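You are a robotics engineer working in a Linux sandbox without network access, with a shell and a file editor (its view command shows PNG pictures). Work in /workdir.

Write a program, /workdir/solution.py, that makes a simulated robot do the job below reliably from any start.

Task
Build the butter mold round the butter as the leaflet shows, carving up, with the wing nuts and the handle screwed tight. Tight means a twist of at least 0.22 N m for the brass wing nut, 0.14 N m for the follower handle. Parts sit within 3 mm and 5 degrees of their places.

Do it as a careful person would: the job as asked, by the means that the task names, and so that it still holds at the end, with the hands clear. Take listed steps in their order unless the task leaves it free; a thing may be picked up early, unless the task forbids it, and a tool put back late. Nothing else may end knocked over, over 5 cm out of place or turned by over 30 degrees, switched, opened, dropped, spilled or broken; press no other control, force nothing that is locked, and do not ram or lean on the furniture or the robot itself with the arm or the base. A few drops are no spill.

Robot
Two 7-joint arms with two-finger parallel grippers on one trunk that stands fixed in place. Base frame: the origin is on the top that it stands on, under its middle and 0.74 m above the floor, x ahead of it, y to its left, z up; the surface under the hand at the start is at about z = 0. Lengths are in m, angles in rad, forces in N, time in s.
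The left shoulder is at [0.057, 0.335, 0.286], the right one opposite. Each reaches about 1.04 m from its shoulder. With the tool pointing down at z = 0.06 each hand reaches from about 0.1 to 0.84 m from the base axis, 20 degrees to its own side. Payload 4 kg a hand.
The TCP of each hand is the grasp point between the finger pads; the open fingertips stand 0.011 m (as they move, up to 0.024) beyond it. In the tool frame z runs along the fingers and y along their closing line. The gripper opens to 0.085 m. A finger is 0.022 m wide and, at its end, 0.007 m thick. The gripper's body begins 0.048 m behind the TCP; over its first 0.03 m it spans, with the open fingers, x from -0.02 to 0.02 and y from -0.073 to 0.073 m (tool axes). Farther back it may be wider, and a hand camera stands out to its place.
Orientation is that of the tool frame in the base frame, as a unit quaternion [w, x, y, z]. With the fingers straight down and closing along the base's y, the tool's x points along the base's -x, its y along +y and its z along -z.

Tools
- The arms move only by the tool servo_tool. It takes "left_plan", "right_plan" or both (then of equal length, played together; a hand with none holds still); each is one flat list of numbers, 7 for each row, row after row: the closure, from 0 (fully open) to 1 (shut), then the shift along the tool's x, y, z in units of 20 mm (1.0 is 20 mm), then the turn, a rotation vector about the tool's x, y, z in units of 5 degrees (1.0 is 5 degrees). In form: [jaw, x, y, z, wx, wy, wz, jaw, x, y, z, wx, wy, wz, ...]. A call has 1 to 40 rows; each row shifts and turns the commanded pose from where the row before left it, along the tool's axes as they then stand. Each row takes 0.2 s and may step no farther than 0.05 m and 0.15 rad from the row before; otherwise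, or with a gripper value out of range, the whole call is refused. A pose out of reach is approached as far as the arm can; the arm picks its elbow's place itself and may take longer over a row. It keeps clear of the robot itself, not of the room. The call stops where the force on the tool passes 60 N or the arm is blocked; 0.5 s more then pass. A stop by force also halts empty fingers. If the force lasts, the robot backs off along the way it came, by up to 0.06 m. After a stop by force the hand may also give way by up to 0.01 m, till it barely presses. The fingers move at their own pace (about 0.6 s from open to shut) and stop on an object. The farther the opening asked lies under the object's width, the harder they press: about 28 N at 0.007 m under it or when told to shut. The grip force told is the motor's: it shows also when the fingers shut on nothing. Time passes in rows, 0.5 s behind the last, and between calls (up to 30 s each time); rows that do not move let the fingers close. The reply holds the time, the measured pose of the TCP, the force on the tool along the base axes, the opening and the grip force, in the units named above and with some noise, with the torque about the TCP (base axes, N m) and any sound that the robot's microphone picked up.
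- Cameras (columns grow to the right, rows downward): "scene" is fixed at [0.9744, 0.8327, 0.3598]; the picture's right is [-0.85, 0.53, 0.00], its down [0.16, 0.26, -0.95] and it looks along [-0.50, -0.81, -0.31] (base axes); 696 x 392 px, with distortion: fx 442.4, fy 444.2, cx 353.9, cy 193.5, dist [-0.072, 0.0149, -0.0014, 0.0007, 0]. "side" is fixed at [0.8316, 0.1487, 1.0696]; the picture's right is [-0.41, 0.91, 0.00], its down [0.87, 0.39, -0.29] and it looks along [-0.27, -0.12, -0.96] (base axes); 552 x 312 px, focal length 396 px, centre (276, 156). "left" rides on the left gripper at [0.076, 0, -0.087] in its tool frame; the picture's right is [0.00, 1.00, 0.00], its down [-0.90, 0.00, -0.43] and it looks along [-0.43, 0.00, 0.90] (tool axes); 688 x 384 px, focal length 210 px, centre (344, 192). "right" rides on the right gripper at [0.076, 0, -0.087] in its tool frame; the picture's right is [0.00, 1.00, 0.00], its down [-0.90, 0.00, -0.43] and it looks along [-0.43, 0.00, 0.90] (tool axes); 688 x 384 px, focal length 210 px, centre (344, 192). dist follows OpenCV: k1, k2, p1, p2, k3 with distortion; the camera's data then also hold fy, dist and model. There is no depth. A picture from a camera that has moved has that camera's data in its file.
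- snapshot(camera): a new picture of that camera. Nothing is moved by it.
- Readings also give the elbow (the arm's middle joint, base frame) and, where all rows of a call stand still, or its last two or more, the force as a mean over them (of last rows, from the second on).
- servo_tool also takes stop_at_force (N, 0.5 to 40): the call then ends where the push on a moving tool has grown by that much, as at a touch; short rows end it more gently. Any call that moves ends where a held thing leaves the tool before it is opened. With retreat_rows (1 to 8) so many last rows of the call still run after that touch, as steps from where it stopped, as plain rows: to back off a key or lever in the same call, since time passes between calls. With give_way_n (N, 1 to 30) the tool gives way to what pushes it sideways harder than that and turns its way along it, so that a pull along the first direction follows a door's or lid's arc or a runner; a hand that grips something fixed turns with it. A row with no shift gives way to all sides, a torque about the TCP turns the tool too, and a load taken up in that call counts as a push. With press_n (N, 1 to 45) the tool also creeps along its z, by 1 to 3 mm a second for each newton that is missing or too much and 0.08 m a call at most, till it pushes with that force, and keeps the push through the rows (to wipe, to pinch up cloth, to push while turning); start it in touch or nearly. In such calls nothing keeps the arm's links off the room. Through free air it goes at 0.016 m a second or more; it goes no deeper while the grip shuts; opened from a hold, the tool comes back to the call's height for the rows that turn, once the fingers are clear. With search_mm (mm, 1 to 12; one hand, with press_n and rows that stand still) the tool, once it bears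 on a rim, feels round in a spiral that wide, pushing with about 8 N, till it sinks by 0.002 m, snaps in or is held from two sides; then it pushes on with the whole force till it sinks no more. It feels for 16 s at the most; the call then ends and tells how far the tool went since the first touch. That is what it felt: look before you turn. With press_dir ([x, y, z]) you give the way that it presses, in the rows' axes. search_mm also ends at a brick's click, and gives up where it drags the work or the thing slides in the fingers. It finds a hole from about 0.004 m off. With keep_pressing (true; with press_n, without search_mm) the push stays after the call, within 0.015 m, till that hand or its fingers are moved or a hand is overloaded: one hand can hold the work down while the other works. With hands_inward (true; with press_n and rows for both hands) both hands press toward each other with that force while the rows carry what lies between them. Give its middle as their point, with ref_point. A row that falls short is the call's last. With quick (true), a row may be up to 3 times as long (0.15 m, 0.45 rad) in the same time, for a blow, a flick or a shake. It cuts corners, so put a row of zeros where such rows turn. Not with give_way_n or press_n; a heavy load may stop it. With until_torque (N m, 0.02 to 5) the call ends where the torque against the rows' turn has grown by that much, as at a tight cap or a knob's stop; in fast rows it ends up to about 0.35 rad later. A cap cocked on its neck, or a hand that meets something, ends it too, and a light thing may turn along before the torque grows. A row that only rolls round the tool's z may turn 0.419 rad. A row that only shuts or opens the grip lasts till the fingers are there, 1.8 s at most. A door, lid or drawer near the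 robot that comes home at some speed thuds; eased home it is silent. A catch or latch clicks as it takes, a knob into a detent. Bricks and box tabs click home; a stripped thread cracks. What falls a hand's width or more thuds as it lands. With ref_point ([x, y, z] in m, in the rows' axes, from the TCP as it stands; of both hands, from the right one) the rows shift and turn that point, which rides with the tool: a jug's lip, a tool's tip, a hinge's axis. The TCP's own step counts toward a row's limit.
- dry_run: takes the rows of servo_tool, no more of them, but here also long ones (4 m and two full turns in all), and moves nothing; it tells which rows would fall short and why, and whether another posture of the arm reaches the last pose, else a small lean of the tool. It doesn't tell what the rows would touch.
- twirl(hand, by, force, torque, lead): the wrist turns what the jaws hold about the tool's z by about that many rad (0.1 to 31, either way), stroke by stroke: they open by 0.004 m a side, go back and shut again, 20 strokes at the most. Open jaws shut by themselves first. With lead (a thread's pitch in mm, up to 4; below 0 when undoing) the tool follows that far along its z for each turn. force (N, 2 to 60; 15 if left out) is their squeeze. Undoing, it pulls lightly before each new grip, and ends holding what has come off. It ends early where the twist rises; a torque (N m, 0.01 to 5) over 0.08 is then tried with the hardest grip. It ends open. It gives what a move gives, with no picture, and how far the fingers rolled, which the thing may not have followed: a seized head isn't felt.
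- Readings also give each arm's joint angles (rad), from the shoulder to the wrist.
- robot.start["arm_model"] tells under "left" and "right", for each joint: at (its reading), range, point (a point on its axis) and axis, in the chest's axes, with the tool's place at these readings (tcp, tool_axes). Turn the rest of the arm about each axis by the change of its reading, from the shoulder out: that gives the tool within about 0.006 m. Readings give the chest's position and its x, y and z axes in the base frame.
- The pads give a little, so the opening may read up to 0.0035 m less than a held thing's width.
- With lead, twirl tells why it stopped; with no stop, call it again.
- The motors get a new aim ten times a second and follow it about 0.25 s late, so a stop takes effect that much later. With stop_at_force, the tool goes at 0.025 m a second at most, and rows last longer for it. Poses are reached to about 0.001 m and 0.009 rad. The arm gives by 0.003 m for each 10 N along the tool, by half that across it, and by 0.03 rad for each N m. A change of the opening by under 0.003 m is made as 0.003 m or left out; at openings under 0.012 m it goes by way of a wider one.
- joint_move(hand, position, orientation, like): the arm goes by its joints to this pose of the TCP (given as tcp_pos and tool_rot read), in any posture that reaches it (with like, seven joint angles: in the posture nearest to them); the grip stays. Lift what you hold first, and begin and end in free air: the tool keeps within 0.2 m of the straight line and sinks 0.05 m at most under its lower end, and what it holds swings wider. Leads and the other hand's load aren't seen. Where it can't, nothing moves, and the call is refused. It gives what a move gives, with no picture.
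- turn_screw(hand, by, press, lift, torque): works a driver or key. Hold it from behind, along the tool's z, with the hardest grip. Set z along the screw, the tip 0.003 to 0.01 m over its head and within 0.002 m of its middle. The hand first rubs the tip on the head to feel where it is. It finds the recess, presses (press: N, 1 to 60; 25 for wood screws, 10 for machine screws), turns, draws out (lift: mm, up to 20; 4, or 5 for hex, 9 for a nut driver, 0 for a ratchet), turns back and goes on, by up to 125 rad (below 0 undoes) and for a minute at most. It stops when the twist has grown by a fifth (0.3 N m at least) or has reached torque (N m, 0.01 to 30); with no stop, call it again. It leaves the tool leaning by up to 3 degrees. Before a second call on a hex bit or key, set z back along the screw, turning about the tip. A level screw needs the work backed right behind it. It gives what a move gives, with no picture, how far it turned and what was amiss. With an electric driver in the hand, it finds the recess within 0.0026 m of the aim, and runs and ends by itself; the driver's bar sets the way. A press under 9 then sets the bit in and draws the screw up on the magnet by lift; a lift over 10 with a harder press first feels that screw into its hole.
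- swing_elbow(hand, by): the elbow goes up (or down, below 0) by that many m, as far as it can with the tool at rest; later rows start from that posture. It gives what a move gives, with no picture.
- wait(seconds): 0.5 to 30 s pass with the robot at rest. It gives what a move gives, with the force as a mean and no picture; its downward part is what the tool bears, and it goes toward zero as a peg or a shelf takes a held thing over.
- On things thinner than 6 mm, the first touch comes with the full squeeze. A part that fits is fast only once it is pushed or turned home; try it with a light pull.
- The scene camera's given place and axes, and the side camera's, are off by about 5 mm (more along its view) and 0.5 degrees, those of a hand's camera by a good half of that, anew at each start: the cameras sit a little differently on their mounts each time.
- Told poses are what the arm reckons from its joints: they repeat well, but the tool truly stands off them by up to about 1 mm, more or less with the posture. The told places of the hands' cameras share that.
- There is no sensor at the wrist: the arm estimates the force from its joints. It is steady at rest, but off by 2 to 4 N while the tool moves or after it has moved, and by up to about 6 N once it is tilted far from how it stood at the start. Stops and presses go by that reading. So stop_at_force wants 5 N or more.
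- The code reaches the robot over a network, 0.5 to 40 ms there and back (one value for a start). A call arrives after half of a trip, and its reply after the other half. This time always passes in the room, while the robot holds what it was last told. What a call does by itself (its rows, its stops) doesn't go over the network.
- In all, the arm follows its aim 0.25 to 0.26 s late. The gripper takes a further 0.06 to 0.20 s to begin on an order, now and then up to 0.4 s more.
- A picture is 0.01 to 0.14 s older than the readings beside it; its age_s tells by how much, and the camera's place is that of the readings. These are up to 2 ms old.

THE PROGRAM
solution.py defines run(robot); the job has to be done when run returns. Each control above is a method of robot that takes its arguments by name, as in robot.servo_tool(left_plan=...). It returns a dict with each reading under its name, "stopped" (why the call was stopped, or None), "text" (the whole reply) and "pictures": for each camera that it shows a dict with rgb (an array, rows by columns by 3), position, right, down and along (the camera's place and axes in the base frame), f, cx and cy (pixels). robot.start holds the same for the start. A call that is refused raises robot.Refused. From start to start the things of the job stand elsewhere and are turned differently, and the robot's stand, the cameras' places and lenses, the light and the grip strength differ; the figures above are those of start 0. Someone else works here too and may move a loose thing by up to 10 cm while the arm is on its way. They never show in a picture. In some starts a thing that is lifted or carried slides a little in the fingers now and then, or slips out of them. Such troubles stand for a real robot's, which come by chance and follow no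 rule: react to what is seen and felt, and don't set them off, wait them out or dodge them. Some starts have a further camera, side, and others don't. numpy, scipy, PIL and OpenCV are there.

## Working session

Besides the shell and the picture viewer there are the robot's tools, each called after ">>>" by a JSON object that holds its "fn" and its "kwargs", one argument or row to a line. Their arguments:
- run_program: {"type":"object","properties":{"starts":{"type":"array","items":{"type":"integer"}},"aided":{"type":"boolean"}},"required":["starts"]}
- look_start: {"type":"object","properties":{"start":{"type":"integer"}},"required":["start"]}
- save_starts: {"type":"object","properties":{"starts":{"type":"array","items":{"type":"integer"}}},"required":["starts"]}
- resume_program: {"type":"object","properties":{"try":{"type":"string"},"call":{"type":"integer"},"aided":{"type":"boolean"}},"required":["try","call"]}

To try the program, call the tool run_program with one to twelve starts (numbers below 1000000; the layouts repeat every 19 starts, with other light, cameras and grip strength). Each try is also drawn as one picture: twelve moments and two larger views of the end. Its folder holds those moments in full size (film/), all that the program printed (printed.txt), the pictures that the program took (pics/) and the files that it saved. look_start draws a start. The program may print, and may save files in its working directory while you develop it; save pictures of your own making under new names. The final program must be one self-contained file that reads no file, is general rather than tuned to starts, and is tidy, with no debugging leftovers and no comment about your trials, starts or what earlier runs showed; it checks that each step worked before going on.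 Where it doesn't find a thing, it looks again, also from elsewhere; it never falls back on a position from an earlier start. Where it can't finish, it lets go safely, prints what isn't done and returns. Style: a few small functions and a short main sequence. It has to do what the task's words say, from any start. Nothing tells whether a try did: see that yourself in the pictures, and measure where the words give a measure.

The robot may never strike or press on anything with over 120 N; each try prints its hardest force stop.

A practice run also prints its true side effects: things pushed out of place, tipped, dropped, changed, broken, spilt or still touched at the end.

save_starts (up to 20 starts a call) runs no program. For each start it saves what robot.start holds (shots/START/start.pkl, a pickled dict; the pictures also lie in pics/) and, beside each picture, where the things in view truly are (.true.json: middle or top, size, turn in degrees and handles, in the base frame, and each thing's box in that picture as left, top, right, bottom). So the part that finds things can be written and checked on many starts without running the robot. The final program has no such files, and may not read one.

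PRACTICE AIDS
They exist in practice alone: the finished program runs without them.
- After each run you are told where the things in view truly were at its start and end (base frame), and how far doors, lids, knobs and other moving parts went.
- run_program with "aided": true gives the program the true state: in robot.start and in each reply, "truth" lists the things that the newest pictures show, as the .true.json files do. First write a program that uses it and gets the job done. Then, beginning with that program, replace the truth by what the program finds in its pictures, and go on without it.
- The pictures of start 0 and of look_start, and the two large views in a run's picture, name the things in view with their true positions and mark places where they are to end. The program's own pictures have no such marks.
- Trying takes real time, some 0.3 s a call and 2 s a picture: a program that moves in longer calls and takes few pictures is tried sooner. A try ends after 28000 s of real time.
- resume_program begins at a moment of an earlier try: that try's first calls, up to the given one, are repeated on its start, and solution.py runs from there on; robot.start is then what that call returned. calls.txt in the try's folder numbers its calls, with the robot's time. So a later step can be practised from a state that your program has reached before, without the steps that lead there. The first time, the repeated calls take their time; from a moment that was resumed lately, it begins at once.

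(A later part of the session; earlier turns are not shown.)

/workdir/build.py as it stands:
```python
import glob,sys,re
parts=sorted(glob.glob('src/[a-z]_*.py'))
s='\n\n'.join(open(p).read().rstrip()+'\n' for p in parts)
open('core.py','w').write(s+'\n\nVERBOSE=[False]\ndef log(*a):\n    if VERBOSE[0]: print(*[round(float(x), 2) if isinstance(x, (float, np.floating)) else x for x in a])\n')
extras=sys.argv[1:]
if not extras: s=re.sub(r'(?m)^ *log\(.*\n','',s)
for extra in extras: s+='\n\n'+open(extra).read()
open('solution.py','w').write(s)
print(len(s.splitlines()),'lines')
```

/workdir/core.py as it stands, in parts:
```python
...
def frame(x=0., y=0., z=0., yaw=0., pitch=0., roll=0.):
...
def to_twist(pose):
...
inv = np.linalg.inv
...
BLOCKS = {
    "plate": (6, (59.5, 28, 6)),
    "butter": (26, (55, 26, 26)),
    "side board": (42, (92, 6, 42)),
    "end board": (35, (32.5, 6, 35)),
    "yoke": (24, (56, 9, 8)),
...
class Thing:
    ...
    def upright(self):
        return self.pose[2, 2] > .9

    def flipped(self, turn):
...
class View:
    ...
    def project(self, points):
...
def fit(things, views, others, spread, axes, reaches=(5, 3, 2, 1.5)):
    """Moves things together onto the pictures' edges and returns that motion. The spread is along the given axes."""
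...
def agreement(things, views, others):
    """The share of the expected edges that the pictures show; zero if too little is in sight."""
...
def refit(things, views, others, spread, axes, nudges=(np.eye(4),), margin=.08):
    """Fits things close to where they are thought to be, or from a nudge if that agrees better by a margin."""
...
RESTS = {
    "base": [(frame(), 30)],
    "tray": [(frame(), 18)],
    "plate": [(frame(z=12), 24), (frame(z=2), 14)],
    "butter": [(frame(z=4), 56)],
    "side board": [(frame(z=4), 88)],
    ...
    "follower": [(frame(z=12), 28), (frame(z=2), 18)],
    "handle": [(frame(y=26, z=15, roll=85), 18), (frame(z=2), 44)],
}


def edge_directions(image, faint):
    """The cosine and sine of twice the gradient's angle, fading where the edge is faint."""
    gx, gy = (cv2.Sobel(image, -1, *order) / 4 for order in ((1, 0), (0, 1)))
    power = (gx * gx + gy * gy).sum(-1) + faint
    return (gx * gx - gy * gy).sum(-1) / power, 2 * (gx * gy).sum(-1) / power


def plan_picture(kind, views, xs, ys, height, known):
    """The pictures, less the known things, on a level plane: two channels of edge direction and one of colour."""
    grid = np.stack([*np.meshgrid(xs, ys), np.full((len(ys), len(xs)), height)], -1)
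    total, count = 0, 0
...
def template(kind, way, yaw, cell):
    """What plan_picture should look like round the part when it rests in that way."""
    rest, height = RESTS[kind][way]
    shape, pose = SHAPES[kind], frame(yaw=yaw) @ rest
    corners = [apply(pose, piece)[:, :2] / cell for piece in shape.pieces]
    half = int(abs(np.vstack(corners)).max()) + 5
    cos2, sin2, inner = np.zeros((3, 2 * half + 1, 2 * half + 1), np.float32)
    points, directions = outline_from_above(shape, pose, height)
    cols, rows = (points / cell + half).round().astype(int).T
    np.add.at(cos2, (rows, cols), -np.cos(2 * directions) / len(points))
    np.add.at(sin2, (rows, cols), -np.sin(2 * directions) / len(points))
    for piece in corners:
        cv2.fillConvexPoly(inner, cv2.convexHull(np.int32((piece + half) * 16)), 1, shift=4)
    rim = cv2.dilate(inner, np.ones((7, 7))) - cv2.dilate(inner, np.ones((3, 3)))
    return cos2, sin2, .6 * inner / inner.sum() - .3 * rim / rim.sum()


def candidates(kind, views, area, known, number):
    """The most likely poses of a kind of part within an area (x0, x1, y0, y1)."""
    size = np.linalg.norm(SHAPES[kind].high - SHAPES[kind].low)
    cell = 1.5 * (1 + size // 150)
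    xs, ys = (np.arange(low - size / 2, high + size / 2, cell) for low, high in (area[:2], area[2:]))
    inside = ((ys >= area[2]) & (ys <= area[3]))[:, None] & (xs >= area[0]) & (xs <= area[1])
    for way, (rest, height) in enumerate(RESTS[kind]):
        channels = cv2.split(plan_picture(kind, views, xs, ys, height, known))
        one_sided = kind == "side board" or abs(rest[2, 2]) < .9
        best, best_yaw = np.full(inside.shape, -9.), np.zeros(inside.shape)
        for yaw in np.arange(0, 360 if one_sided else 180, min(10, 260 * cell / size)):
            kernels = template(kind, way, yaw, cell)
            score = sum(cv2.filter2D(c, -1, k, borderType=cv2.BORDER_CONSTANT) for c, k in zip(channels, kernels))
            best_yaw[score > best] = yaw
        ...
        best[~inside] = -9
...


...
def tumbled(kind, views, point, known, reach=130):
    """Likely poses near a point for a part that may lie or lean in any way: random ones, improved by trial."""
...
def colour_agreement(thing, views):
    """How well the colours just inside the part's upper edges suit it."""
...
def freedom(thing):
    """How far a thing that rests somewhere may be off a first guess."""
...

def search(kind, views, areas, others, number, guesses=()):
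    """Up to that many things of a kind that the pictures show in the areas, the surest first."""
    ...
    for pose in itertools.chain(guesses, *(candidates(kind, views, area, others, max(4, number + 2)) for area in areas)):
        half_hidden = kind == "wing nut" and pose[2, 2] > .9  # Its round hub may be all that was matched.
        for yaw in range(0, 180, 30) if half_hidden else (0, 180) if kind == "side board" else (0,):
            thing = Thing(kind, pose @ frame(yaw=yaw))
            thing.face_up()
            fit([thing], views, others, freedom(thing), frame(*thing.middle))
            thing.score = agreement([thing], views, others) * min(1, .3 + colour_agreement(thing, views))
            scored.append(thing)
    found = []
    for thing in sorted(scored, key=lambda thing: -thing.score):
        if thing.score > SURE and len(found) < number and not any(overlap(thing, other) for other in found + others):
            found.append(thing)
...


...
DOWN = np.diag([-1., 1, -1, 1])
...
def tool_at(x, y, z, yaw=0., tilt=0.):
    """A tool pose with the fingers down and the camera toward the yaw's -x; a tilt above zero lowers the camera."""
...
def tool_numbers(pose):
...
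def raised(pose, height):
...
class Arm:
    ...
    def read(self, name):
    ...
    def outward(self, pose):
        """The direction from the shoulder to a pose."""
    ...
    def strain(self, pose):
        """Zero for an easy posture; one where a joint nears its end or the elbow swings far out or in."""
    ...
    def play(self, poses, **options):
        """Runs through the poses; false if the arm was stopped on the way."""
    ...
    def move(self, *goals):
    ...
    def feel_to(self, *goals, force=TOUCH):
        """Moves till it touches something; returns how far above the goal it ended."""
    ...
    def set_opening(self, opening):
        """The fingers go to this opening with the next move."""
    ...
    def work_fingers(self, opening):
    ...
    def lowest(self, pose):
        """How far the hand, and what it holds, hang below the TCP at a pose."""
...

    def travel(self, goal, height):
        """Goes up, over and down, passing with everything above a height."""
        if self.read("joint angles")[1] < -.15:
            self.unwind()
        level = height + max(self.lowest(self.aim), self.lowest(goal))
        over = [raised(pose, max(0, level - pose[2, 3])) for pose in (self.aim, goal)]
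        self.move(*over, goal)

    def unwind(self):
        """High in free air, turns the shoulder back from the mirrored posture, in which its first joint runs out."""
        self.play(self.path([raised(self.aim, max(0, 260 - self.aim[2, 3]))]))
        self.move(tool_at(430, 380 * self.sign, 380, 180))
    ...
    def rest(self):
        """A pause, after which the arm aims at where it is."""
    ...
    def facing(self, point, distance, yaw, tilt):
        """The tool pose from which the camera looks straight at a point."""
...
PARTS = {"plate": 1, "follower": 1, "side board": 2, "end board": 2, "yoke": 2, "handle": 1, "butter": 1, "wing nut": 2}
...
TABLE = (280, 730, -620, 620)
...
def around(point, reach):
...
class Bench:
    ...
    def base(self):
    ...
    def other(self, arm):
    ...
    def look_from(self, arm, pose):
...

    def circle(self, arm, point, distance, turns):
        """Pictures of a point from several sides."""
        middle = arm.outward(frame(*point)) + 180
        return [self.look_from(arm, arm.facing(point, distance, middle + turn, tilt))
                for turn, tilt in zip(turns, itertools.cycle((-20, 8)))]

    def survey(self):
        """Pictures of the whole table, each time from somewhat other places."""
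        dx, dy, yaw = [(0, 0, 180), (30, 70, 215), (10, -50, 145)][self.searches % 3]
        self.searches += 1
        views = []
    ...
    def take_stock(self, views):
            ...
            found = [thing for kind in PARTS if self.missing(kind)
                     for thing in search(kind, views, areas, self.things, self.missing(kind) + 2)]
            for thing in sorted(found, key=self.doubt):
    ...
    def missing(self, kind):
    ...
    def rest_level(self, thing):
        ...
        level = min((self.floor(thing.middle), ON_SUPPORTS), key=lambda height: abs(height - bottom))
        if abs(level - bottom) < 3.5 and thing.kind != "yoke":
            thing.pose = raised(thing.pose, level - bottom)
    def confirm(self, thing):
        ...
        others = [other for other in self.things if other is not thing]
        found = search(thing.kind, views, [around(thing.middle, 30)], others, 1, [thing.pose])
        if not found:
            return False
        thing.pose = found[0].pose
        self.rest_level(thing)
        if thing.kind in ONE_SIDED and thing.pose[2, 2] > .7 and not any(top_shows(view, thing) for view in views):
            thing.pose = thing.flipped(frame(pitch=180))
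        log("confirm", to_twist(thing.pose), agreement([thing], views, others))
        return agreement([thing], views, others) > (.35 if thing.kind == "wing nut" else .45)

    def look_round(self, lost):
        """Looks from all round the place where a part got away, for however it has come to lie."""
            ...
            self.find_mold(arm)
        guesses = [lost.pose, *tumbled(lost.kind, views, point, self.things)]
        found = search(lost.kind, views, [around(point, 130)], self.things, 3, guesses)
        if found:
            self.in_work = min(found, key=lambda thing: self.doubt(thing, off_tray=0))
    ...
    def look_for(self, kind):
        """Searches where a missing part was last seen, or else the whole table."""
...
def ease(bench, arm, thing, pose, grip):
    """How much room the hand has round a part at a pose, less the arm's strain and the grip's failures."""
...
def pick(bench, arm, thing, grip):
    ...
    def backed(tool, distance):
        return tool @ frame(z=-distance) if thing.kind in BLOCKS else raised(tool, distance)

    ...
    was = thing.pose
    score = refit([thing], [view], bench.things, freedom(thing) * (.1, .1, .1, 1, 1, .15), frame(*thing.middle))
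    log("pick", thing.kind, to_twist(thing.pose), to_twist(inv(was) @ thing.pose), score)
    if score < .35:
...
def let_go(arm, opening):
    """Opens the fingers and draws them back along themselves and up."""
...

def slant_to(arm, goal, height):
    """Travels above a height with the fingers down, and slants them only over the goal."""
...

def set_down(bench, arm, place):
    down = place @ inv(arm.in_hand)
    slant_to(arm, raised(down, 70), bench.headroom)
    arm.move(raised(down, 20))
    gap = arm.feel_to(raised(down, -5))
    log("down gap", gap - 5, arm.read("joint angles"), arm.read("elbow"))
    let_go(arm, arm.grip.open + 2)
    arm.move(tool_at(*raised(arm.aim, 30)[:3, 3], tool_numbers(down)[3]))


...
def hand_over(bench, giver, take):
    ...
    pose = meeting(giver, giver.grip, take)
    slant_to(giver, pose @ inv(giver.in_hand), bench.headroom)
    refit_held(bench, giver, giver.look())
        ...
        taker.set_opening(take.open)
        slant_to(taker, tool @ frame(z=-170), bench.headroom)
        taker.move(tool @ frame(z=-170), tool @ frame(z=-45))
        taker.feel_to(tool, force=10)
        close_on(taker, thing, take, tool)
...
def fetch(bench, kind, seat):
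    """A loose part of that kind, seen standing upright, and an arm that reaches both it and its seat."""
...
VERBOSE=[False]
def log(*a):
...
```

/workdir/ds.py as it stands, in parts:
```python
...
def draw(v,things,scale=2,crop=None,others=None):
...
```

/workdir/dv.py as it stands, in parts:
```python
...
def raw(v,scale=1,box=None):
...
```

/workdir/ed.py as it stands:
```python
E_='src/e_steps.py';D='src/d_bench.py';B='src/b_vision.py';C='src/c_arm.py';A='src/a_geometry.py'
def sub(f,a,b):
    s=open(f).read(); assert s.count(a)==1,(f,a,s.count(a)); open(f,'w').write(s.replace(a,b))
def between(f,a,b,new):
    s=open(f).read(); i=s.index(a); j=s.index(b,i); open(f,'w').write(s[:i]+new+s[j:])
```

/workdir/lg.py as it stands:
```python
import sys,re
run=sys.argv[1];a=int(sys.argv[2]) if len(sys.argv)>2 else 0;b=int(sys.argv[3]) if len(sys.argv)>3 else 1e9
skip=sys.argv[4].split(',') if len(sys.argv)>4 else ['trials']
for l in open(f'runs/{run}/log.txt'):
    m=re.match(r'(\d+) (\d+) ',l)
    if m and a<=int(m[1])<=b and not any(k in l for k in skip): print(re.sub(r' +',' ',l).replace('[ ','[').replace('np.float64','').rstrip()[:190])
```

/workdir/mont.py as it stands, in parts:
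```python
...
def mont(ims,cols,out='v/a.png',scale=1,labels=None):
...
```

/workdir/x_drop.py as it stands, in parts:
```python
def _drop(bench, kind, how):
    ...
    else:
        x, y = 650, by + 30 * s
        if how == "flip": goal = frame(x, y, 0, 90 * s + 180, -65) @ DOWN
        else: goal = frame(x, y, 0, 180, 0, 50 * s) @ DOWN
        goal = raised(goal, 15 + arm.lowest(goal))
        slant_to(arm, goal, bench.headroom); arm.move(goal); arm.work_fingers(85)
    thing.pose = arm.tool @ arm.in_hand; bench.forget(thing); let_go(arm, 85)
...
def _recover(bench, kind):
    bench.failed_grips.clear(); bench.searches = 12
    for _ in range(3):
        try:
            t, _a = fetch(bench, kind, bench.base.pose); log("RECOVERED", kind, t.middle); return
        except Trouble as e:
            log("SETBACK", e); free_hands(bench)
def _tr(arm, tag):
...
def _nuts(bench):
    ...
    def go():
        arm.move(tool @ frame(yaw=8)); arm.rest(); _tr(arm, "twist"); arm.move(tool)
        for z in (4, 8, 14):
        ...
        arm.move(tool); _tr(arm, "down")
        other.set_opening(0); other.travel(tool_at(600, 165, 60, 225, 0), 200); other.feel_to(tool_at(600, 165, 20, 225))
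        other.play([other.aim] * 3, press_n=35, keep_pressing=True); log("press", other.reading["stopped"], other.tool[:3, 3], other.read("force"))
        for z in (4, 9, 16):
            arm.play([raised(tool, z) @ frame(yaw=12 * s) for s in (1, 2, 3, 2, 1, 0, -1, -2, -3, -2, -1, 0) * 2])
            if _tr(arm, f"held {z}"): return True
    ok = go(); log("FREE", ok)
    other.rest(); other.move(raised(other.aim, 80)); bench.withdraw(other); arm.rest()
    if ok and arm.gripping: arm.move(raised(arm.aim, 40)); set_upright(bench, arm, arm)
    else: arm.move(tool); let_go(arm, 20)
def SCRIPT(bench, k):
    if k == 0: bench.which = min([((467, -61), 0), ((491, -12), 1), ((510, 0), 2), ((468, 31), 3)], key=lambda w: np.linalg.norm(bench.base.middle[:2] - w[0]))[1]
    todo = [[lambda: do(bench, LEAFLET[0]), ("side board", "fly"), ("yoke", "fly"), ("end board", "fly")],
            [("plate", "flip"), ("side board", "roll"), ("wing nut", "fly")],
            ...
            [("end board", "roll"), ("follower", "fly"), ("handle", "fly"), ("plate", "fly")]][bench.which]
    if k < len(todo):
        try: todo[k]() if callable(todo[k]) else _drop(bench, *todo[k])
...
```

```bash
cd /workdir && for s in 141 129; do echo == $s; python lg.py 036_start$s 52 2000 'trials, top ,best,held [,found tray,found handle,found butter,found end,found side,found wing,found plate,gap,width' | cut -c1-250; done; sed -n '68,76p;108,113p;183,190p' runs/036_start158/calls.log | cut -c1-250; grep -A8 -E "^== (111|73|74|189|190) " runs/036_start158/texts.log | cut -c1-400 | grep -E "==|joint angles|short|elbow" | head -40
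```

```text
== 141
57 128 confirm [631.16 418.68 3.82 -0. 0.01 135.25] 0.67
57 128 confirm nut True True
65 140 TR twist [('brass ', [632, 419, 15], -51.0, 0), ('enamel', [523, 291, 8], 84.0, 0)] [632.1 419.5 40.2] [1.7 -1.5 1.3] [0.28 -0.22 0.42] 4.3
69 147 TR shake 4 [('brass ', [630, 418, 15], -45.0, 0), ('enamel', [535, 278, 8], 91.0, 0)] [629.9 418.1 40.3] [1.4 -2. -3.6] [0.34 -0.13 0.26] 4.0
72 154 TR shake 8 [('brass ', [630, 418, 19], -45.0, 1), ('enamel', [535, 279, 10], 90.0, 1)] [630. 418.1 45. ] [0. -3.3 -3.9] [0.44 -0.08 0.13] 4.0
75 161 TR shake 14 [('brass ', [631, 418, 25], -45.0, 2), ('enamel', [536, 279, 13], 91.0, 2)] [630.7 418.1 50.5] [1. -2.2 -5.4] [0.32 -0.18 0.24] 4.3
78 165 TR rock 14 [('brass ', [627, 419, 15], -45.0, 1), ('enamel', [532, 280, 8], 90.0, 0)] [630.2 419.2 52.1] [1. -1.2 0.2] [0.31 0.01 -0.11] 0.0
79 166 GAVE UP the left arm fell short
81 169 STEP 2
87 178 found yoke 0.96 [471.75 331.67 19.92] -0.85 0.27
87 178 confirm [471.67 331.68 3.92 0.04 0.27 -0.85] 0.96
90 182 pick yoke [471.62 331.73 3.94 0.08 -0.05 -0.8 ] [-0.06 0.05 0.02 0.05 -0.32 0.05] 0.96
100 199 DROPPED yoke roll [649.7 7.55 37.05]
126 234 mold [-0.56 -0.7 -0.32 0. -0.01 -0.28] 0.7
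126 234 found follower 0.66 [528.72 225.74 24.65] 90.21 0.04
126 234 found follower 0.35 [431.88 -213.45 11.08] 86.41 0.03
126 234 found follower 0.27 [428.87 -375.38 13.41] 84.66 0.01
126 234 found yoke 0.78 [515.49 453.01 17.05] 7.79 2.48
126 234 found yoke 0.38 [415.91 212.33 19.09] 90.68 1.27
126 234 found yoke 0.35 [453.99 223.89 15.95] 90.56 2.92
126 234 found yoke 0.78 [515.49 453.01 17.05] 7.79 2.48
133 274 found yoke 0.92 [515.73 454. 16.19] 7.78 1.0
133 274 confirm [515.77 453.72 0.19 -0.99 -0.06 7.78] 0.92
133 274 fetch yoke 4
133 274 RECOVERED yoke [515.73 454. 16.19]
133 274 STEP 3
139 286 found follower 0.93 [528.2 225.22 24.34] 90.62 0.02
139 286 confirm [528.2 225.22 11.84 -0.02 0.01 90.62] 0.94
142 294 pick follower [528.18 225.22 11.79 -0.04 0.03 90.81] [0. 0.02 -0.06 0. 0.03 0.18] 0.85
152 315 DROPPED follower flip [650.53 13.42 72.11]
178 348 mold [-0.39 0.89 0.14 -0. 0. 0.42] 0.69
178 348 found follower 0.31 [427.09 -372.03 11.64] 86.12 0.01
178 348 found follower 0.3 [439.18 -256.59 26.55] 86.87 0.01
178 348 found follower 0.22 [650.78 205.22 16.68] 90.96 0.02
178 348 found yoke 0.81 [515.48 453.22 16.75] 7.95 2.51
178 348 found yoke 0.38 [416.03 212.12 19.32] 90.67 1.15
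178 348 found yoke 0.36 [453.82 223.88 16.22] 90.48 2.24
178 348 found follower 0.24 [659.43 -360.51 27.56] 86.89 0.03
178 348 found follower 0.21 [672.72 -228.14 26.74] 86.14 0.01
178 348 found yoke 0.81 [515.48 453.22 16.75] 7.95 2.51
205 416 mold [0.03 0.07 0.24 0.01 -0.01 0.2 ] 0.68
205 416 found follower 0.26 [649.33 203.53 23.11] 90.57 0.01
205 416 found follower 0.24 [438.15 -249.43 24.16] 88.72 0.0
205 416 found yoke 0.81 [514.59 455.02 15.33] 7.67 0.63
205 416 found yoke 0.38 [419.87 231.45 16.56] 90.71 0.23
205 416 found yoke 0.35 [451.28 221.39 12.08] 89.69 2.44
205 416 found follower 0.29 [684.95 621.28 24.97] 70.93 0.01
205 416 found follower 0.26 [649.33 203.53 23.11] 90.57 0.01
205 416 found follower 0.21 [641.87 -193.93 11.66] -3.09 0.01
205 416 found yoke 0.81 [514.59 455.02 15.33] 7.67 0.63
211 454 found follower 0.22 [648.19 -196.24 23.72] 177.0 0.01
211 454 confirm [648.19 -196.24 27.83 -179.93 4.72 0. ] 0.46
211 454 fetch follower -333.0
211 454 turn 0.84 56.0 [0. 0. -6.68 180. 0. 180. ] 56.0 [-55.41 0. 21.91 0. -45. 0. ] [648.19 -196.24 34.51 177. -0. -0.01]
214 462 pick follower [648.7 -196.63 27.82 -179.58 4.59 3.14] [0.54 0.35 0.01 0.28 -2.01 -0.07] 0.47
217 467 SETBACK the fingers did not close on the follower
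234 491 mold [-0.2 -0.66 -0.63 -0.01 -0. -0.07] 0.89
234 491 found follower 0.27 [686.71 -238.99 30.63] -93.53 105.81
234 491 found follower 0.22 [694.61 -271.88 67.72] -91.11 101.28
240 534 found follower 0.27 [685.99 -238.18 29.16] -93.96 108.97
240 534 confirm [698.25 -239.14 33.39 81.75 -85.95 -62.96] 0.32
240 534 SETBACK no follower is to be seen
242 537 SETBACK no follower is to be seen
242 537 STEP 4
248 548 confirm [643.75 -306.63 4.08 0.05 0.05 86.81] 0.6
251 556 pick butter [643.92 -305.89 1.6 -0.09 0.15 86.87] [0.75 -0.13 -2.48 -0.03 0.16 0.06] 0.91
256 563 pinch 50.5 6.7
262 570 DROPPED butter fly [539.69 -71.05 164.4 ]
277 589 mold [0.89 0.58 0.03 -0. -0. -0. ] 0.87
283 631 confirm [603.05 -88.86 0.09 0.02 0.06 119.13] 0.76
283 631 fetch butter 4
283 631 RECOVERED butter [603.07 -88.84 26.09]
283 631 STEP 5
283 631 STEP 6
283 631 STEP 7
283 631 STEP 8
283 631 STEP 9
== 129
58 130 confirm [489.71 -190.76 3.83 0.07 0.07 89.62] 0.79
61 135 pick end board [490.09 -190.28 2.84 -0.56 -0.37 90.35] [0.48 -0.38 -0.99 -0.68 0.12 0.73] 0.88
71 151 DROPPED end board roll [649.65 32.14 61.98]
98 190 mold [-0.06 0.04 -0.99 0.01 -0.01 0.06] 0.88
98 190 found follower 0.63 [480.04 274.73 24.72] 90.12 0.06
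98 190 found follower 0.32 [572.17 -326.56 21.59] 109.25 0.0
98 190 found follower 0.29 [599.04 -178.31 20.64] 90.41 0.01
98 190 found yoke 0.67 [425.07 432.43 19.61] -0.12 1.49
98 190 found yoke 0.62 [425.04 382.09 19.54] -0.06 0.31
104 229 confirm [489.87 -310.62 3.83 0.01 0. 89.77] 0.7
104 229 fetch end board 4
104 229 RECOVERED end board [489.88 -310.63 38.83]
104 229 STEP 2
111 240 found follower 0.65 [480.11 275.03 24.99] 89.99 0.01
111 240 confirm [480.11 275.03 11.83 -0.01 -0. 89.99] 0.91
114 248 pick follower [480.05 276.8 10.56 -0.51 0.55 89.95] [1.77 0.07 -1.27 0.03 0.67 -0.04] 0.83
123 261 DROPPED follower fly [498.43 100.45 152.35]
138 282 mold [0.31 0.02 1.15 -0. 0. -0.08] 0.89
138 282 found follower 0.54 [479.92 183.69 33.24] 92.21 16.6
138 282 found follower 0.3 [349.72 -38.71 140.96] -69.21 57.96
138 282 found follower 0.29 [568.76 160.03 13.59] 0.05 0.02
144 321 found follower 0.42 [479.55 183.87 32.33] 92.28 16.46
144 321 confirm [479.63 180.18 16.76 -13.03 12.95 91.55] 0.5
144 321 fetch follower 3.6
144 321 RECOVERED follower [479.55 183.87 29.23]
144 321 STEP 3
150 332 confirm [491.89 518.68 12.48 74.67 42.49 48.01] 0.75
151 338 GAVE UP the left arm fell short
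151 338 STEP 4
158 355 GAVE UP no plate is to be seen
158 355 STEP 5
158 355 STEP 6
158 355 STEP 7
158 355 STEP 8
158 355 STEP 9
68 servo_tool {'left_plan': 3} p [650.8  18.7  77.6] F [-3.6, 0.9, 0.9] T [0.04, -0.31, 0.6] w 84.8 0.0 q7 -0.813 
69 servo_tool {'left_plan': 3} p [650.9  18.8  77.7] F [-3.5, 0.8, 0.7] T [0.0, -0.3, 0.58] w 84.8 0.1 q7 -0.813 
70 servo_tool {'left_plan': 2} p [651.   41.8 124.2] F [-3.7, 0.9, 0.1] T [0.02, -0.3, 0.5] w 84.8 0.0 q7 -0.871 
71 servo_tool {'left_plan': 21} p [662.4  10.3 212.2] F [0.1, -0.7, 1.4] T [0.0, 0.11, -0.04] w 84.8 0.1 q7 -3.06 
72 servo_tool {'left_plan': 20} p [415.7 470.5 210.1] F [0.4, -1.1, 0.6] T [0.19, 0.1, -0.08] w 84.8 0.1 q7 -0.058 
73 wait {'seconds': 0.5} 
74 snapshot {'camera': 'left'} 
75 servo_tool {'left_plan': 6} p [550.4 469.9 210.1] F [-0.2, -1.2, 1.3] T [0.0, 0.01, -0.05] w 84.8 0.1 q7 -0.061 
76 wait {'seconds': 0.5} 
108 servo_tool {'left_plan': 3, 'stop_at_force': 6} p [652.7 103.6  22.3] F [-0.4, 0.2, 1.3] T [0.09, 0.02, 0.25] w 68.0 0.0 q7 -0.96 
109 servo_tool {'left_plan': 3} p [654.  104.5  23.8] F [-0.9, 1.5, 2.5] T [-0.12, -0.39, 0.3] w 56.4 35.8 q7 -0.958 
110 servo_tool {'left_plan': 2} p [653.1 103.5  61.8] F [0.1, -0.4, -0.7] T [0.09, -0.03, -0.01] w 56.4 35.4 q7 -1.0 
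111 servo_tool {'left_plan': 31} p [628.6  88.8 257.4] F [-1.0, -0.2, -1.2] T [0.0, -0.35, 0.04] w 56.4 35.3 q7 -1.312 
112 servo_tool {'left_plan': 10} p [653.9 104.3  53. ] F [-0.7, 0.5, -0.6] T [0.04, -0.2, 0.15] w 56.4 34.7 q7 -1.169 
113 servo_tool {'left_plan': 2, 'stop_at_force': 6} p [653.4 103.9  41.2] F [-1.5, 1.0, 0.5] T [0.07, -0.26, 0.42] w 56.4 35.6 q7 -1.155 
183 servo_tool {'right_plan': 3} p [653.2 -43.6  86.3] F [0.3, 1.5, -0.7] T [-0.25, 0.11, 0.01] w 84.8 0.1 q7 0.367 
184 servo_tool {'right_plan': 3} p [653.1 -43.6  86.3] F [0.3, 1.4, -0.8] T [-0.25, 0.1, 0.0] w 84.8 0.1 q7 0.367 
185 servo_tool {'right_plan': 2} p [650.4 -62.7 132.5] F [-2.4, 0.5, -0.6] T [-0.09, -0.22, -0.17] w 84.8 0.0 q7 0.312 
186 servo_tool {'right_plan': 13} p [ 479.4 -450.9  250.1] F [-2.3, 0.4, 0.6] T [-0.02, -0.29, -0.11] w 84.8 0.0 q7 0.887 
187 servo_tool {'left_plan': 20} p [640.1  60.5 224.3] F [0.4, 0.2, 2.1] T [-0.02, -0.03, 0.0] w 85.3 0.0 q7 2.176 
188 servo_tool {'left_plan': 28} p [415.6 470.5 209.8] F [-0.6, -1.6, 2.4] T [0.17, 0.02, 0.03] w 85.3 0.1 q7 -0.586 
189 wait {'seconds': 0.5} 
190 snapshot {'camera': 'left'} 
== 73 wait 
== 74 snapshot 
== 75 servo_tool 
== 111 servo_tool 
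left_joint angles: [0.134, 1.189, -0.178, 0.187, -0.433, 2.054, -1.312]
== 189 wait 
== 190 snapshot 
== 191 servo_tool 
```

```bash
cd /workdir
python - <<'E'
from ed import *
between(C,'    def travel(self, goal, height):','    def unwind','''    def travel(self, goal, height):
        """Goes up, over and down, passing with everything above a height; a slanted hand is righted on the way."""
        if self.read("joint angles")[1] < -.15:
            self.unwind()
        slanted = [pose for pose in (self.aim, goal) if pose[2, 2] > -.92]
        level = height + max(self.lowest(pose) for pose in [self.aim, goal] + [DOWN] * len(slanted))
        first, last = (raised(pose, max(0, level - pose[2, 3])) for pose in (self.aim, goal))
        midway = [tool_at(*(first + last)[:3, 3] / 2, tool_numbers(pose)[3]) for pose in slanted]
        self.move(first, *midway, last, goal)

''')
between(E_,'def slant_to(arm','def set_down','')
sub(E_,'''    slant_to(arm, raised(down, 70), bench.headroom)
    arm.move(raised(down, 20))
''','''    arm.travel(raised(down, 20), bench.headroom)
''')
sub(E_,'''    arm.move(tool_at(*raised(arm.aim, 30)[:3, 3], tool_numbers(down)[3]))
''','')
sub(E_,'    slant_to(giver, pose @ inv(giver.in_hand), bench.headroom)','    giver.travel(pose @ inv(giver.in_hand), bench.headroom)')
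sub(E_,'''        slant_to(taker, tool @ frame(z=-170), bench.headroom)
        taker.move(tool @ frame(z=-170), tool @ frame(z=-45))
''','''        taker.travel(tool @ frame(z=-170), bench.headroom)
        taker.move(tool @ frame(z=-45))
''')
between(D,'    def circle(self','    def survey','''    def circle(self, arm, point, distance, turns):
        """Pictures of a point from several sides, or from as near to those as the arm gets with ease."""
        middle, views = arm.outward(frame(*point)) + 180, []
        for turn, tilt in zip(turns, itertools.cycle((-20, 8))):
            ways = sorted(itertools.product((0, -20, 20, -45, 45), (0, 14, -14, 28)), key=lambda way: abs(np.array(way)).sum())
            poses = (arm.facing(point, distance, middle + turn + yaw, tilt + more) for yaw, more in ways)
            views.append(self.look_from(arm, min(poses, key=lambda pose: max(arm.strain(pose), .6))))
        return views

''')
sub(E_,'''    score = refit([thing], [view], bench.things, freedom(thing) * (.1, .1, .1, 1, 1, .15), frame(*thing.middle))
''','''    rocking = .1 if thing.kind in BLOCKS else 1
    score = refit([thing], [view], bench.things, freedom(thing) * (.1, .1, .1, rocking, rocking, .15), frame(*thing.middle))
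''')
sub(B,'''    "handle": [(frame(y=26, z=15, roll=85), 18), (frame(z=2), 44)],
}
''','''    "handle": [(frame(y=26, z=15, roll=85), 18), (frame(z=2), 44)],
}
FALLEN = {
    "plate": [(frame(y=6, z=30, roll=90), 58)],
    "side board": [(frame(y=42, z=10, roll=90), 16), (frame(y=-42, z=10, roll=-90), 16)],
    "end board": [(frame(y=35, z=10, roll=90), 16), (frame(x=-35, z=35, pitch=90), 67)],
    "yoke": [(frame(y=16, z=11, roll=90), 20), (frame(z=34, roll=180), 26)],
    "follower": [(frame(y=8, z=30, roll=90), 58)],
}


def rests(kind, fallen):
    return RESTS[kind] + FALLEN.get(kind, []) * fallen
''')
sub(B,'rest, height = RESTS[kind][way]','rest, height = rests(kind, True)[way]')
sub(B,'def candidates(kind, views, area, known, number):','def candidates(kind, views, area, known, number, fallen=False):')
sub(B,'in enumerate(RESTS[kind]):','in enumerate(rests(kind, fallen)):')
between(B,'def search(kind','        half_hidden','''def search(kind, views, areas, others, number, guesses=(), fallen=False):
    """Up to that many things of a kind that the pictures show in the areas, the surest first."""
    scored = []
    for pose in itertools.chain(guesses, *(candidates(kind, views, area, others, max(4, number + 2), fallen) for area in areas)):
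''')
sub(B,'''(0, 180) if kind == "side board" else (0,):
            thing = Thing(kind, pose @ frame(yaw=yaw))
''','''(0, 180) if kind == "side board" else (0,):
            thing = Thing(kind, pose @ frame(yaw=yaw))
''')
sub(D,'self.things, self.missing(kind) + 2)]','self.things, self.missing(kind) + 2, (), self.searches > 1)]')
sub(D,'''        guesses = [lost.pose, *tumbled(lost.kind, views, point, self.things)]
        found = search(lost.kind, views, [around(point, 130)], self.things, 3, guesses)
''','''        guesses = [lost.pose, *tumbled(lost.kind, views, point, self.things)]
        found = search(lost.kind, views, [around(point, 200)], self.things, 3, guesses, fallen=True)
''')
sub(D,'''        return agreement([thing], views, others) > (.35 if thing.kind == "wing nut" else .45)''','''        return found[0].score > .3 and agreement([thing], views, others) > (.35 if thing.kind == "wing nut" else .45)''')
E
python build.py; cat > /tmp/t.py <<'E'
from dv import *
import core,time
core.VERBOSE[0]=True
cv2.setNumThreads(1)
for run,kind,ns,pt in [('036_start157','side board',range(98,113),(497,-130)),('036_start158','wing nut',range(271,286),(521,57))]:
    V=list(views(run,ns).values());print(len(V));th=V[-1].things
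    t0=time.time();g=tumbled(kind,V,np.r_[pt,40],th);print(time.time()-t0)
    f=search(kind,V,[around(pt,200)],th,3,g,True);print(time.time()-t0)
    print([(t['centre'],t['yaw'],t['tilt']) for t in V[-1].truth if kind in t['name']])
    mont([cv2.resize(draw(v,f[:1],1,None,th),(640,357)) for v in V],2) if kind=='side board' else 0
for run,kind,ns in [('036_start157','side board',range(119,145)),('036_start141','yoke',range(102,127)),('036_start158','side board',range(187,213))]:
    V=list(views(run,ns).values());print(len(V));th=V[-1].things
    f=search(kind,V,[TABLE],th,3,(),True)
    print([(t['centre'],t['yaw'],t['tilt']) for v in V[1:7:5] for t in v.truth if kind in t['name']])
E
OMP_NUM_THREADS=1 timeout 550 python - < /tmp/t.py
```

```text
1724 lines
5
19.213385105133057
found side board 0.86 [ 476.28 -277.04   21.82] 94.69 89.13
found side board 0.41 [ 371.46 -103.41   86.85] -7.04 91.15
found side board 0.32 [310.31  58.79  44.89] -94.38 0.01
42.4137806892395
[([0.425, -0.351, 0.046], 90.0, 0), ([0.476, -0.278, 0.022], 95.0, 90)]
5
18.20586133003235
found wing nut 0.39 [659.22 114.15  30.66] -167.62 75.49
found wing nut 0.35 [661.43 112.71  12.05] 38.01 0.0
found wing nut 0.2 [691.16 148.2   11.21] -136.91 92.46
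22.924760341644287
[]
8
found side board 0.81 [ 476.43 -277.01   22.05] -85.2 90.17
found side board 0.33 [518.38 610.81  55.84] 0.11 0.25
[([0.425, -0.351, 0.046], 90.0, 0), ([0.476, -0.278, 0.022], 95.0, 90), ([0.425, -0.351, 0.046], 90.0, 0), ([0.476, -0.278, 0.022], 95.0, 90)]
8
[([0.651, 0.018, 0.027], 175.0, 90), ([0.516, 0.454, 0.016], -83.0, 0), ([0.651, 0.018, 0.027], 175.0, 90), ([0.516, 0.454, 0.016], -83.0, 0)]
8
found side board 0.4 [ 305.34 -122.33   16.78] -81.0 81.99
found side board 0.38 [ 298.32 -104.09   -0.95] 98.31 85.06
found side board 0.23 [280.29  91.88  43.64] 89.27 0.01
[]
```

View /workdir/v/a.png

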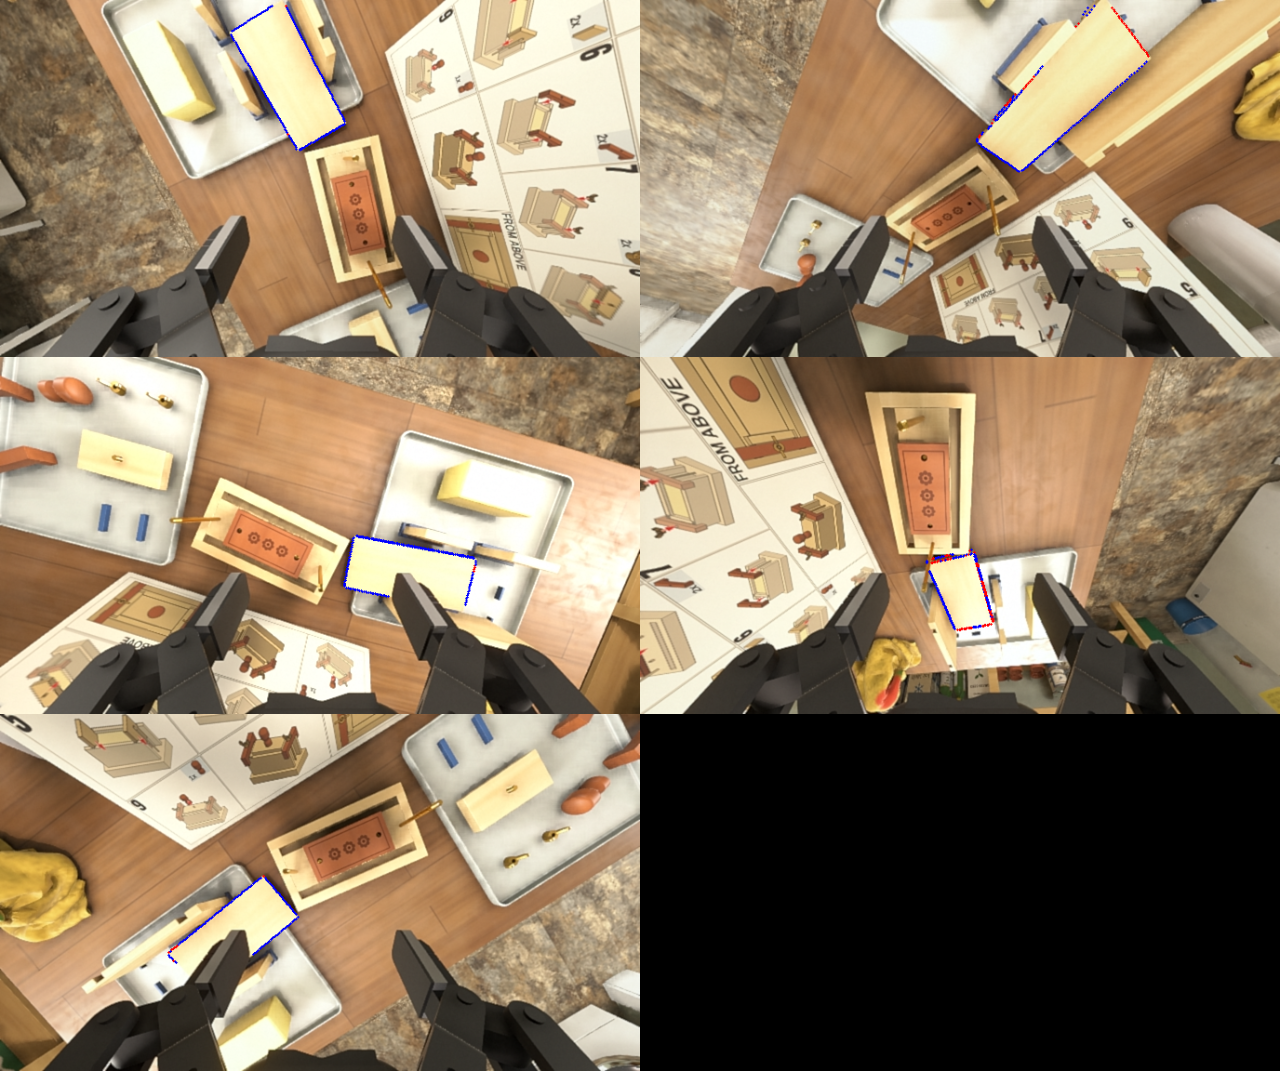

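```bash
cd /workdir && cat > /tmp/t.py <<'E'
from dv import *
import core,time
core.VERBOSE[0]=True
V=list(views('036_start158',range(286,292)).values());th=[t for t in V[-1].things];nut=[t for t in th if t.kind=='wing nut' and t.middle[1]<130][0];th.remove(nut)
print([(t['centre'],t['yaw'],t['tilt']) for t in V[-1].truth if 'nut' in t['name']],nut.middle)
for p in candidates('wing nut',V,around(nut.middle,30),th,4):
    t=Thing('wing nut',p);m=t.middle;fit([t],V,th,freedom(t),frame(*t.middle));print(m,p[2,2].round(2),t.middle,t.pose[:3,2],agreement([t],V,th),colour_agreement(t,V))
ims=[]
for v in V:
    u=v.project(nut.middle).astype(int);ims.append(raw(v,5,(u[0]-50,u[1]-40,u[0]+50,u[1]+40)))
mont(ims,2)
E
OMP_NUM_THREADS=1 timeout 550 python - < /tmp/t.py
```

```text
[] [667.53 116.71  22.15]
[667.94 114.12  13.  ] 1.0 [666.74 113.34  11.71] [0. 0. 1.] 0.33756826435552145 0.6598873
[678.44 118.62  13.  ] 1.0 [678.16 118.64  12.47] [ 0. -0.  1.] 0.18883109259927136 0.43432972
[657.44 108.12  13.  ] 1.0 [655.6  107.34  11.18] [0. 0. 1.] 0.2258647627185359 0.27335817
[670.94 109.62  10.  ] 0.0 [669.74 109.36   8.51] [ 0.97 -0.24 -0.01] 0.4792091070479758 0.72216547
[664.94 120.12  10.  ] 0.0 [663.08 121.95  11.47] [0.29 0.96 0.01] 0.2565030372245526 0.5314352
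[675.44 120.12  10.  ] 0.0 [676.17 120.3    9.95] [-0.57  0.82  0.03] 0.23899111216103283 0.34550372
[688.94 145.62  10.  ] 0.0 [689.56 146.48   9.92] [-0.46  0.89  0.04] 0.23393810979348065 0.001073584
[668.47 112.22  11.  ] -0.5 [668.89 112.48  13.86] [ 0.75 -0.39 -0.53] 0.419988065122381 0.5822646
[674.4  124.14  11.  ] -0.5 [674.3  123.85  11.58] [ 0.64 -0.52 -0.57] 0.2253386822042963 0.25076494
[678.36 113.46  11.  ] -0.5 [678.52 113.17  10.4 ] [ 0.14 -0.8  -0.58] 0.1862087719446291 0.4810249
```

View /workdir/v/a.png

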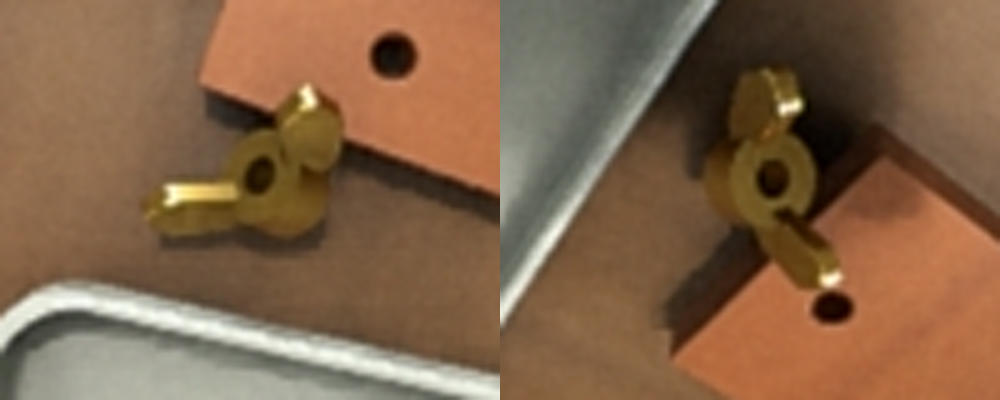

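```bash
cd /workdir && cat > /tmp/t.py <<'E'
from dv import *
import core,time
core.VERBOSE[0]=True
V=list(views('036_start158',range(286,292)).values());th=[t for t in V[-1].things];nut=[t for t in th if t.kind=='wing nut' and t.middle[1]<130][0];th.remove(nut)
t0=time.time();g=tumbled('wing nut',V,nut.middle,th,25);print(time.time()-t0)
f=search('wing nut',V,[around(nut.middle,30)],th,1,g);ims=[cv2.resize(draw(v,f,4,25,th),(400,350)) for v in V]
V=list(views('036_start129',range(139,145)).values());th=[t for t in V[-1].things];nut=[t for t in th if t.kind=='follower'][0];th.remove(nut)
t0=time.time();g=tumbled('follower',V,nut.middle,th,25);print(time.time()-t0)
f=search('follower',V,[around(nut.middle,30)],th,1,g);ims+=[cv2.resize(draw(v,f,3,25,th),(400,350)) for v in V]
print([(t['centre'],t['yaw'],t['tilt']) for t in V[-1].truth if 'follower b' in t['name']],agreement(f,V,th))
mont(ims,2)
E
OMP_NUM_THREADS=1 timeout 550 python - < /tmp/t.py
```

```text
9.852504253387451
found wing nut 0.75 [668.03 112.86  12.18] -129.99 42.6
10.59985613822937
found follower 0.43 [479.56 183.86  32.38] 92.28 16.43
[([0.479, 0.184, 0.033], 92.0, 17)] 0.8643830662396217
```

View /workdir/v/a.png

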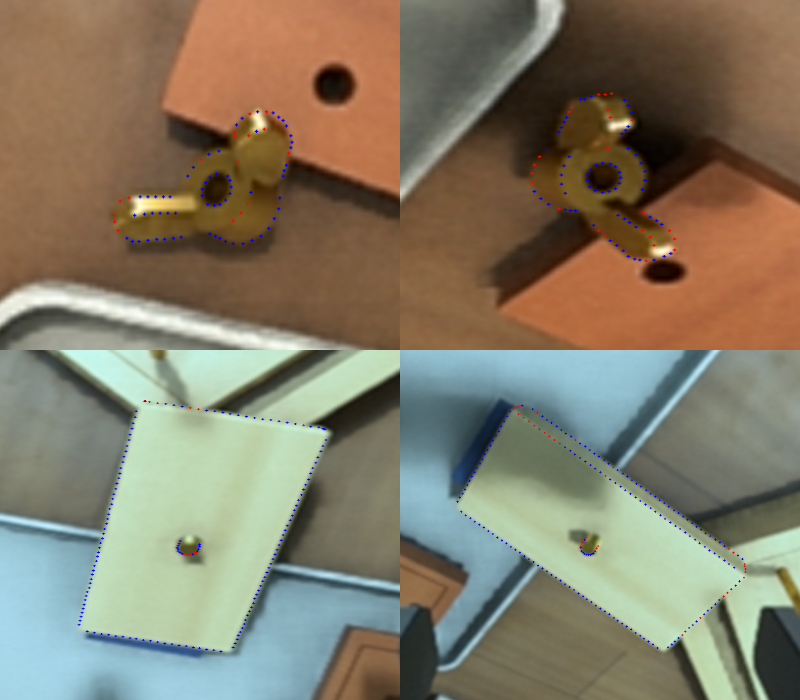

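```bash
cd /workdir && python - <<'E'
from ed import *
sub(B,'        return self.pose[2, 2] > .9\n','        return self.pose[2, 2] > .65\n')
sub(E_,'if thing.kind in BLOCKS else raised(tool, distance)','if thing.upright or thing.kind in BLOCKS else raised(tool, distance)')
between(D,'''        found = search(thing.kind, views, [around(thing.middle, 30)], others, 1, [thing.pose])''','        if not found:','''        found = search(thing.kind, views, [around(thing.middle, 30)], others, 1, [thing.pose])
        if thing.kind in self.lost and not (found and found[0].score > .6):
            guesses = [t.pose for t in found] + tumbled(thing.kind, views, thing.middle, others, 25)
            found = search(thing.kind, views, [], others, 1, guesses)
''')
between(D,'''        log("confirm", to_twist''','    def look_round','''        score = agreement([thing], views, others)
        log("confirm", to_twist(thing.pose), score)
        return score > (.7 if found[0].score < .3 else .35 if thing.kind == "wing nut" else .5)

''')
sub(D,'''        if abs(level - bottom) < 3.5 and thing.kind != "yoke":''','''        leaning = thing.kind == "yoke" or thing.kind in BLOCKS and abs(thing.pose[2, :3]).max() < .999
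        if abs(level - bottom) < 3.5 and not leaning:''')
X='x_drop.py'
sub(X,'''        x, y = 650, by + 30 * s
''','''        bench.drops = getattr(bench, "drops", 0) + 1; x, y = 440 + 130 * (bench.drops % 2), s * 500
''')
sub(X,'slant_to(arm, goal, bench.headroom); arm.move(goal);','arm.travel(goal, bench.headroom);')
sub(X,'if how == "flip": goal = frame(x, y, 0, 90 * s + 180, -65) @ DOWN','if how == "flip": goal = frame(x, y, 0, -90 * s + 180, -65) @ DOWN')
sub(X,'else: goal = frame(x, y, 0, 180, 0, 50 * s) @ DOWN','else: goal = frame(x, y, 0, 180, 0, -40 * s) @ DOWN')
between(X,'        arm.move(tool @ frame(yaw=8)); arm.rest()','        other.set_opening(0)','')
sub(X,'for z in (4, 9, 16):','for z in (3, 6, 10, 16):')
sub(X,'''            if _tr(arm, f"held {z}"): return True
''','''            if _tr(arm, f"held {z}"): return True
            if arm.opening < 2: arm.work_fingers(16); arm.rest(); arm.move(raised(tool, 15)); arm.feel_to(tool); arm.work_fingers(0)
        arm.work_fingers(0); arm.rest(); arm.move(tool)
        for d in (-4, -8, -14):
            arm.play([frame(y=d) @ tool @ frame(yaw=12 * s) for s in (1, 2, 3, 2, 1, 0, -1, -2, -3, -2, -1, 0) * 2]); _tr(arm, f"side {d}")
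''')
sub(X,'else: arm.move(tool); let_go(arm, 20)','else: let_go(arm, 20)')
between(X,'    todo = [[','    if k < len','''    todo = [[("side board", "fly"), ("plate", "flip"), ("yoke", "roll")],
            [("side board", "roll"), ("follower", "flip"), ("end board", "fly")],
            [lambda: _nuts(bench), ("end board", "roll"), ("plate", "fly"), ("yoke", "fly")],
            [("follower", "fly"), ("side board", "fly"), ("yoke", "fly"), ("wing nut", "fly")]][bench.which]
''')
sub(X,'''        try:
            t, _a = fetch(bench, kind, bench.base.pose); log("RECOVERED", kind, t.middle); return''','''        try:
            if bench.missing(kind) and PARTS[kind] == 2: bench.look_for(kind)
            t, _a = fetch(bench, kind, bench.base.pose); log("RECOVERED", kind, t.middle); return''')
sub(X,'bench.searches = 12','bench.searches = 14')
E
python mk.py x_drop.py
```

```text
1887 lines
```

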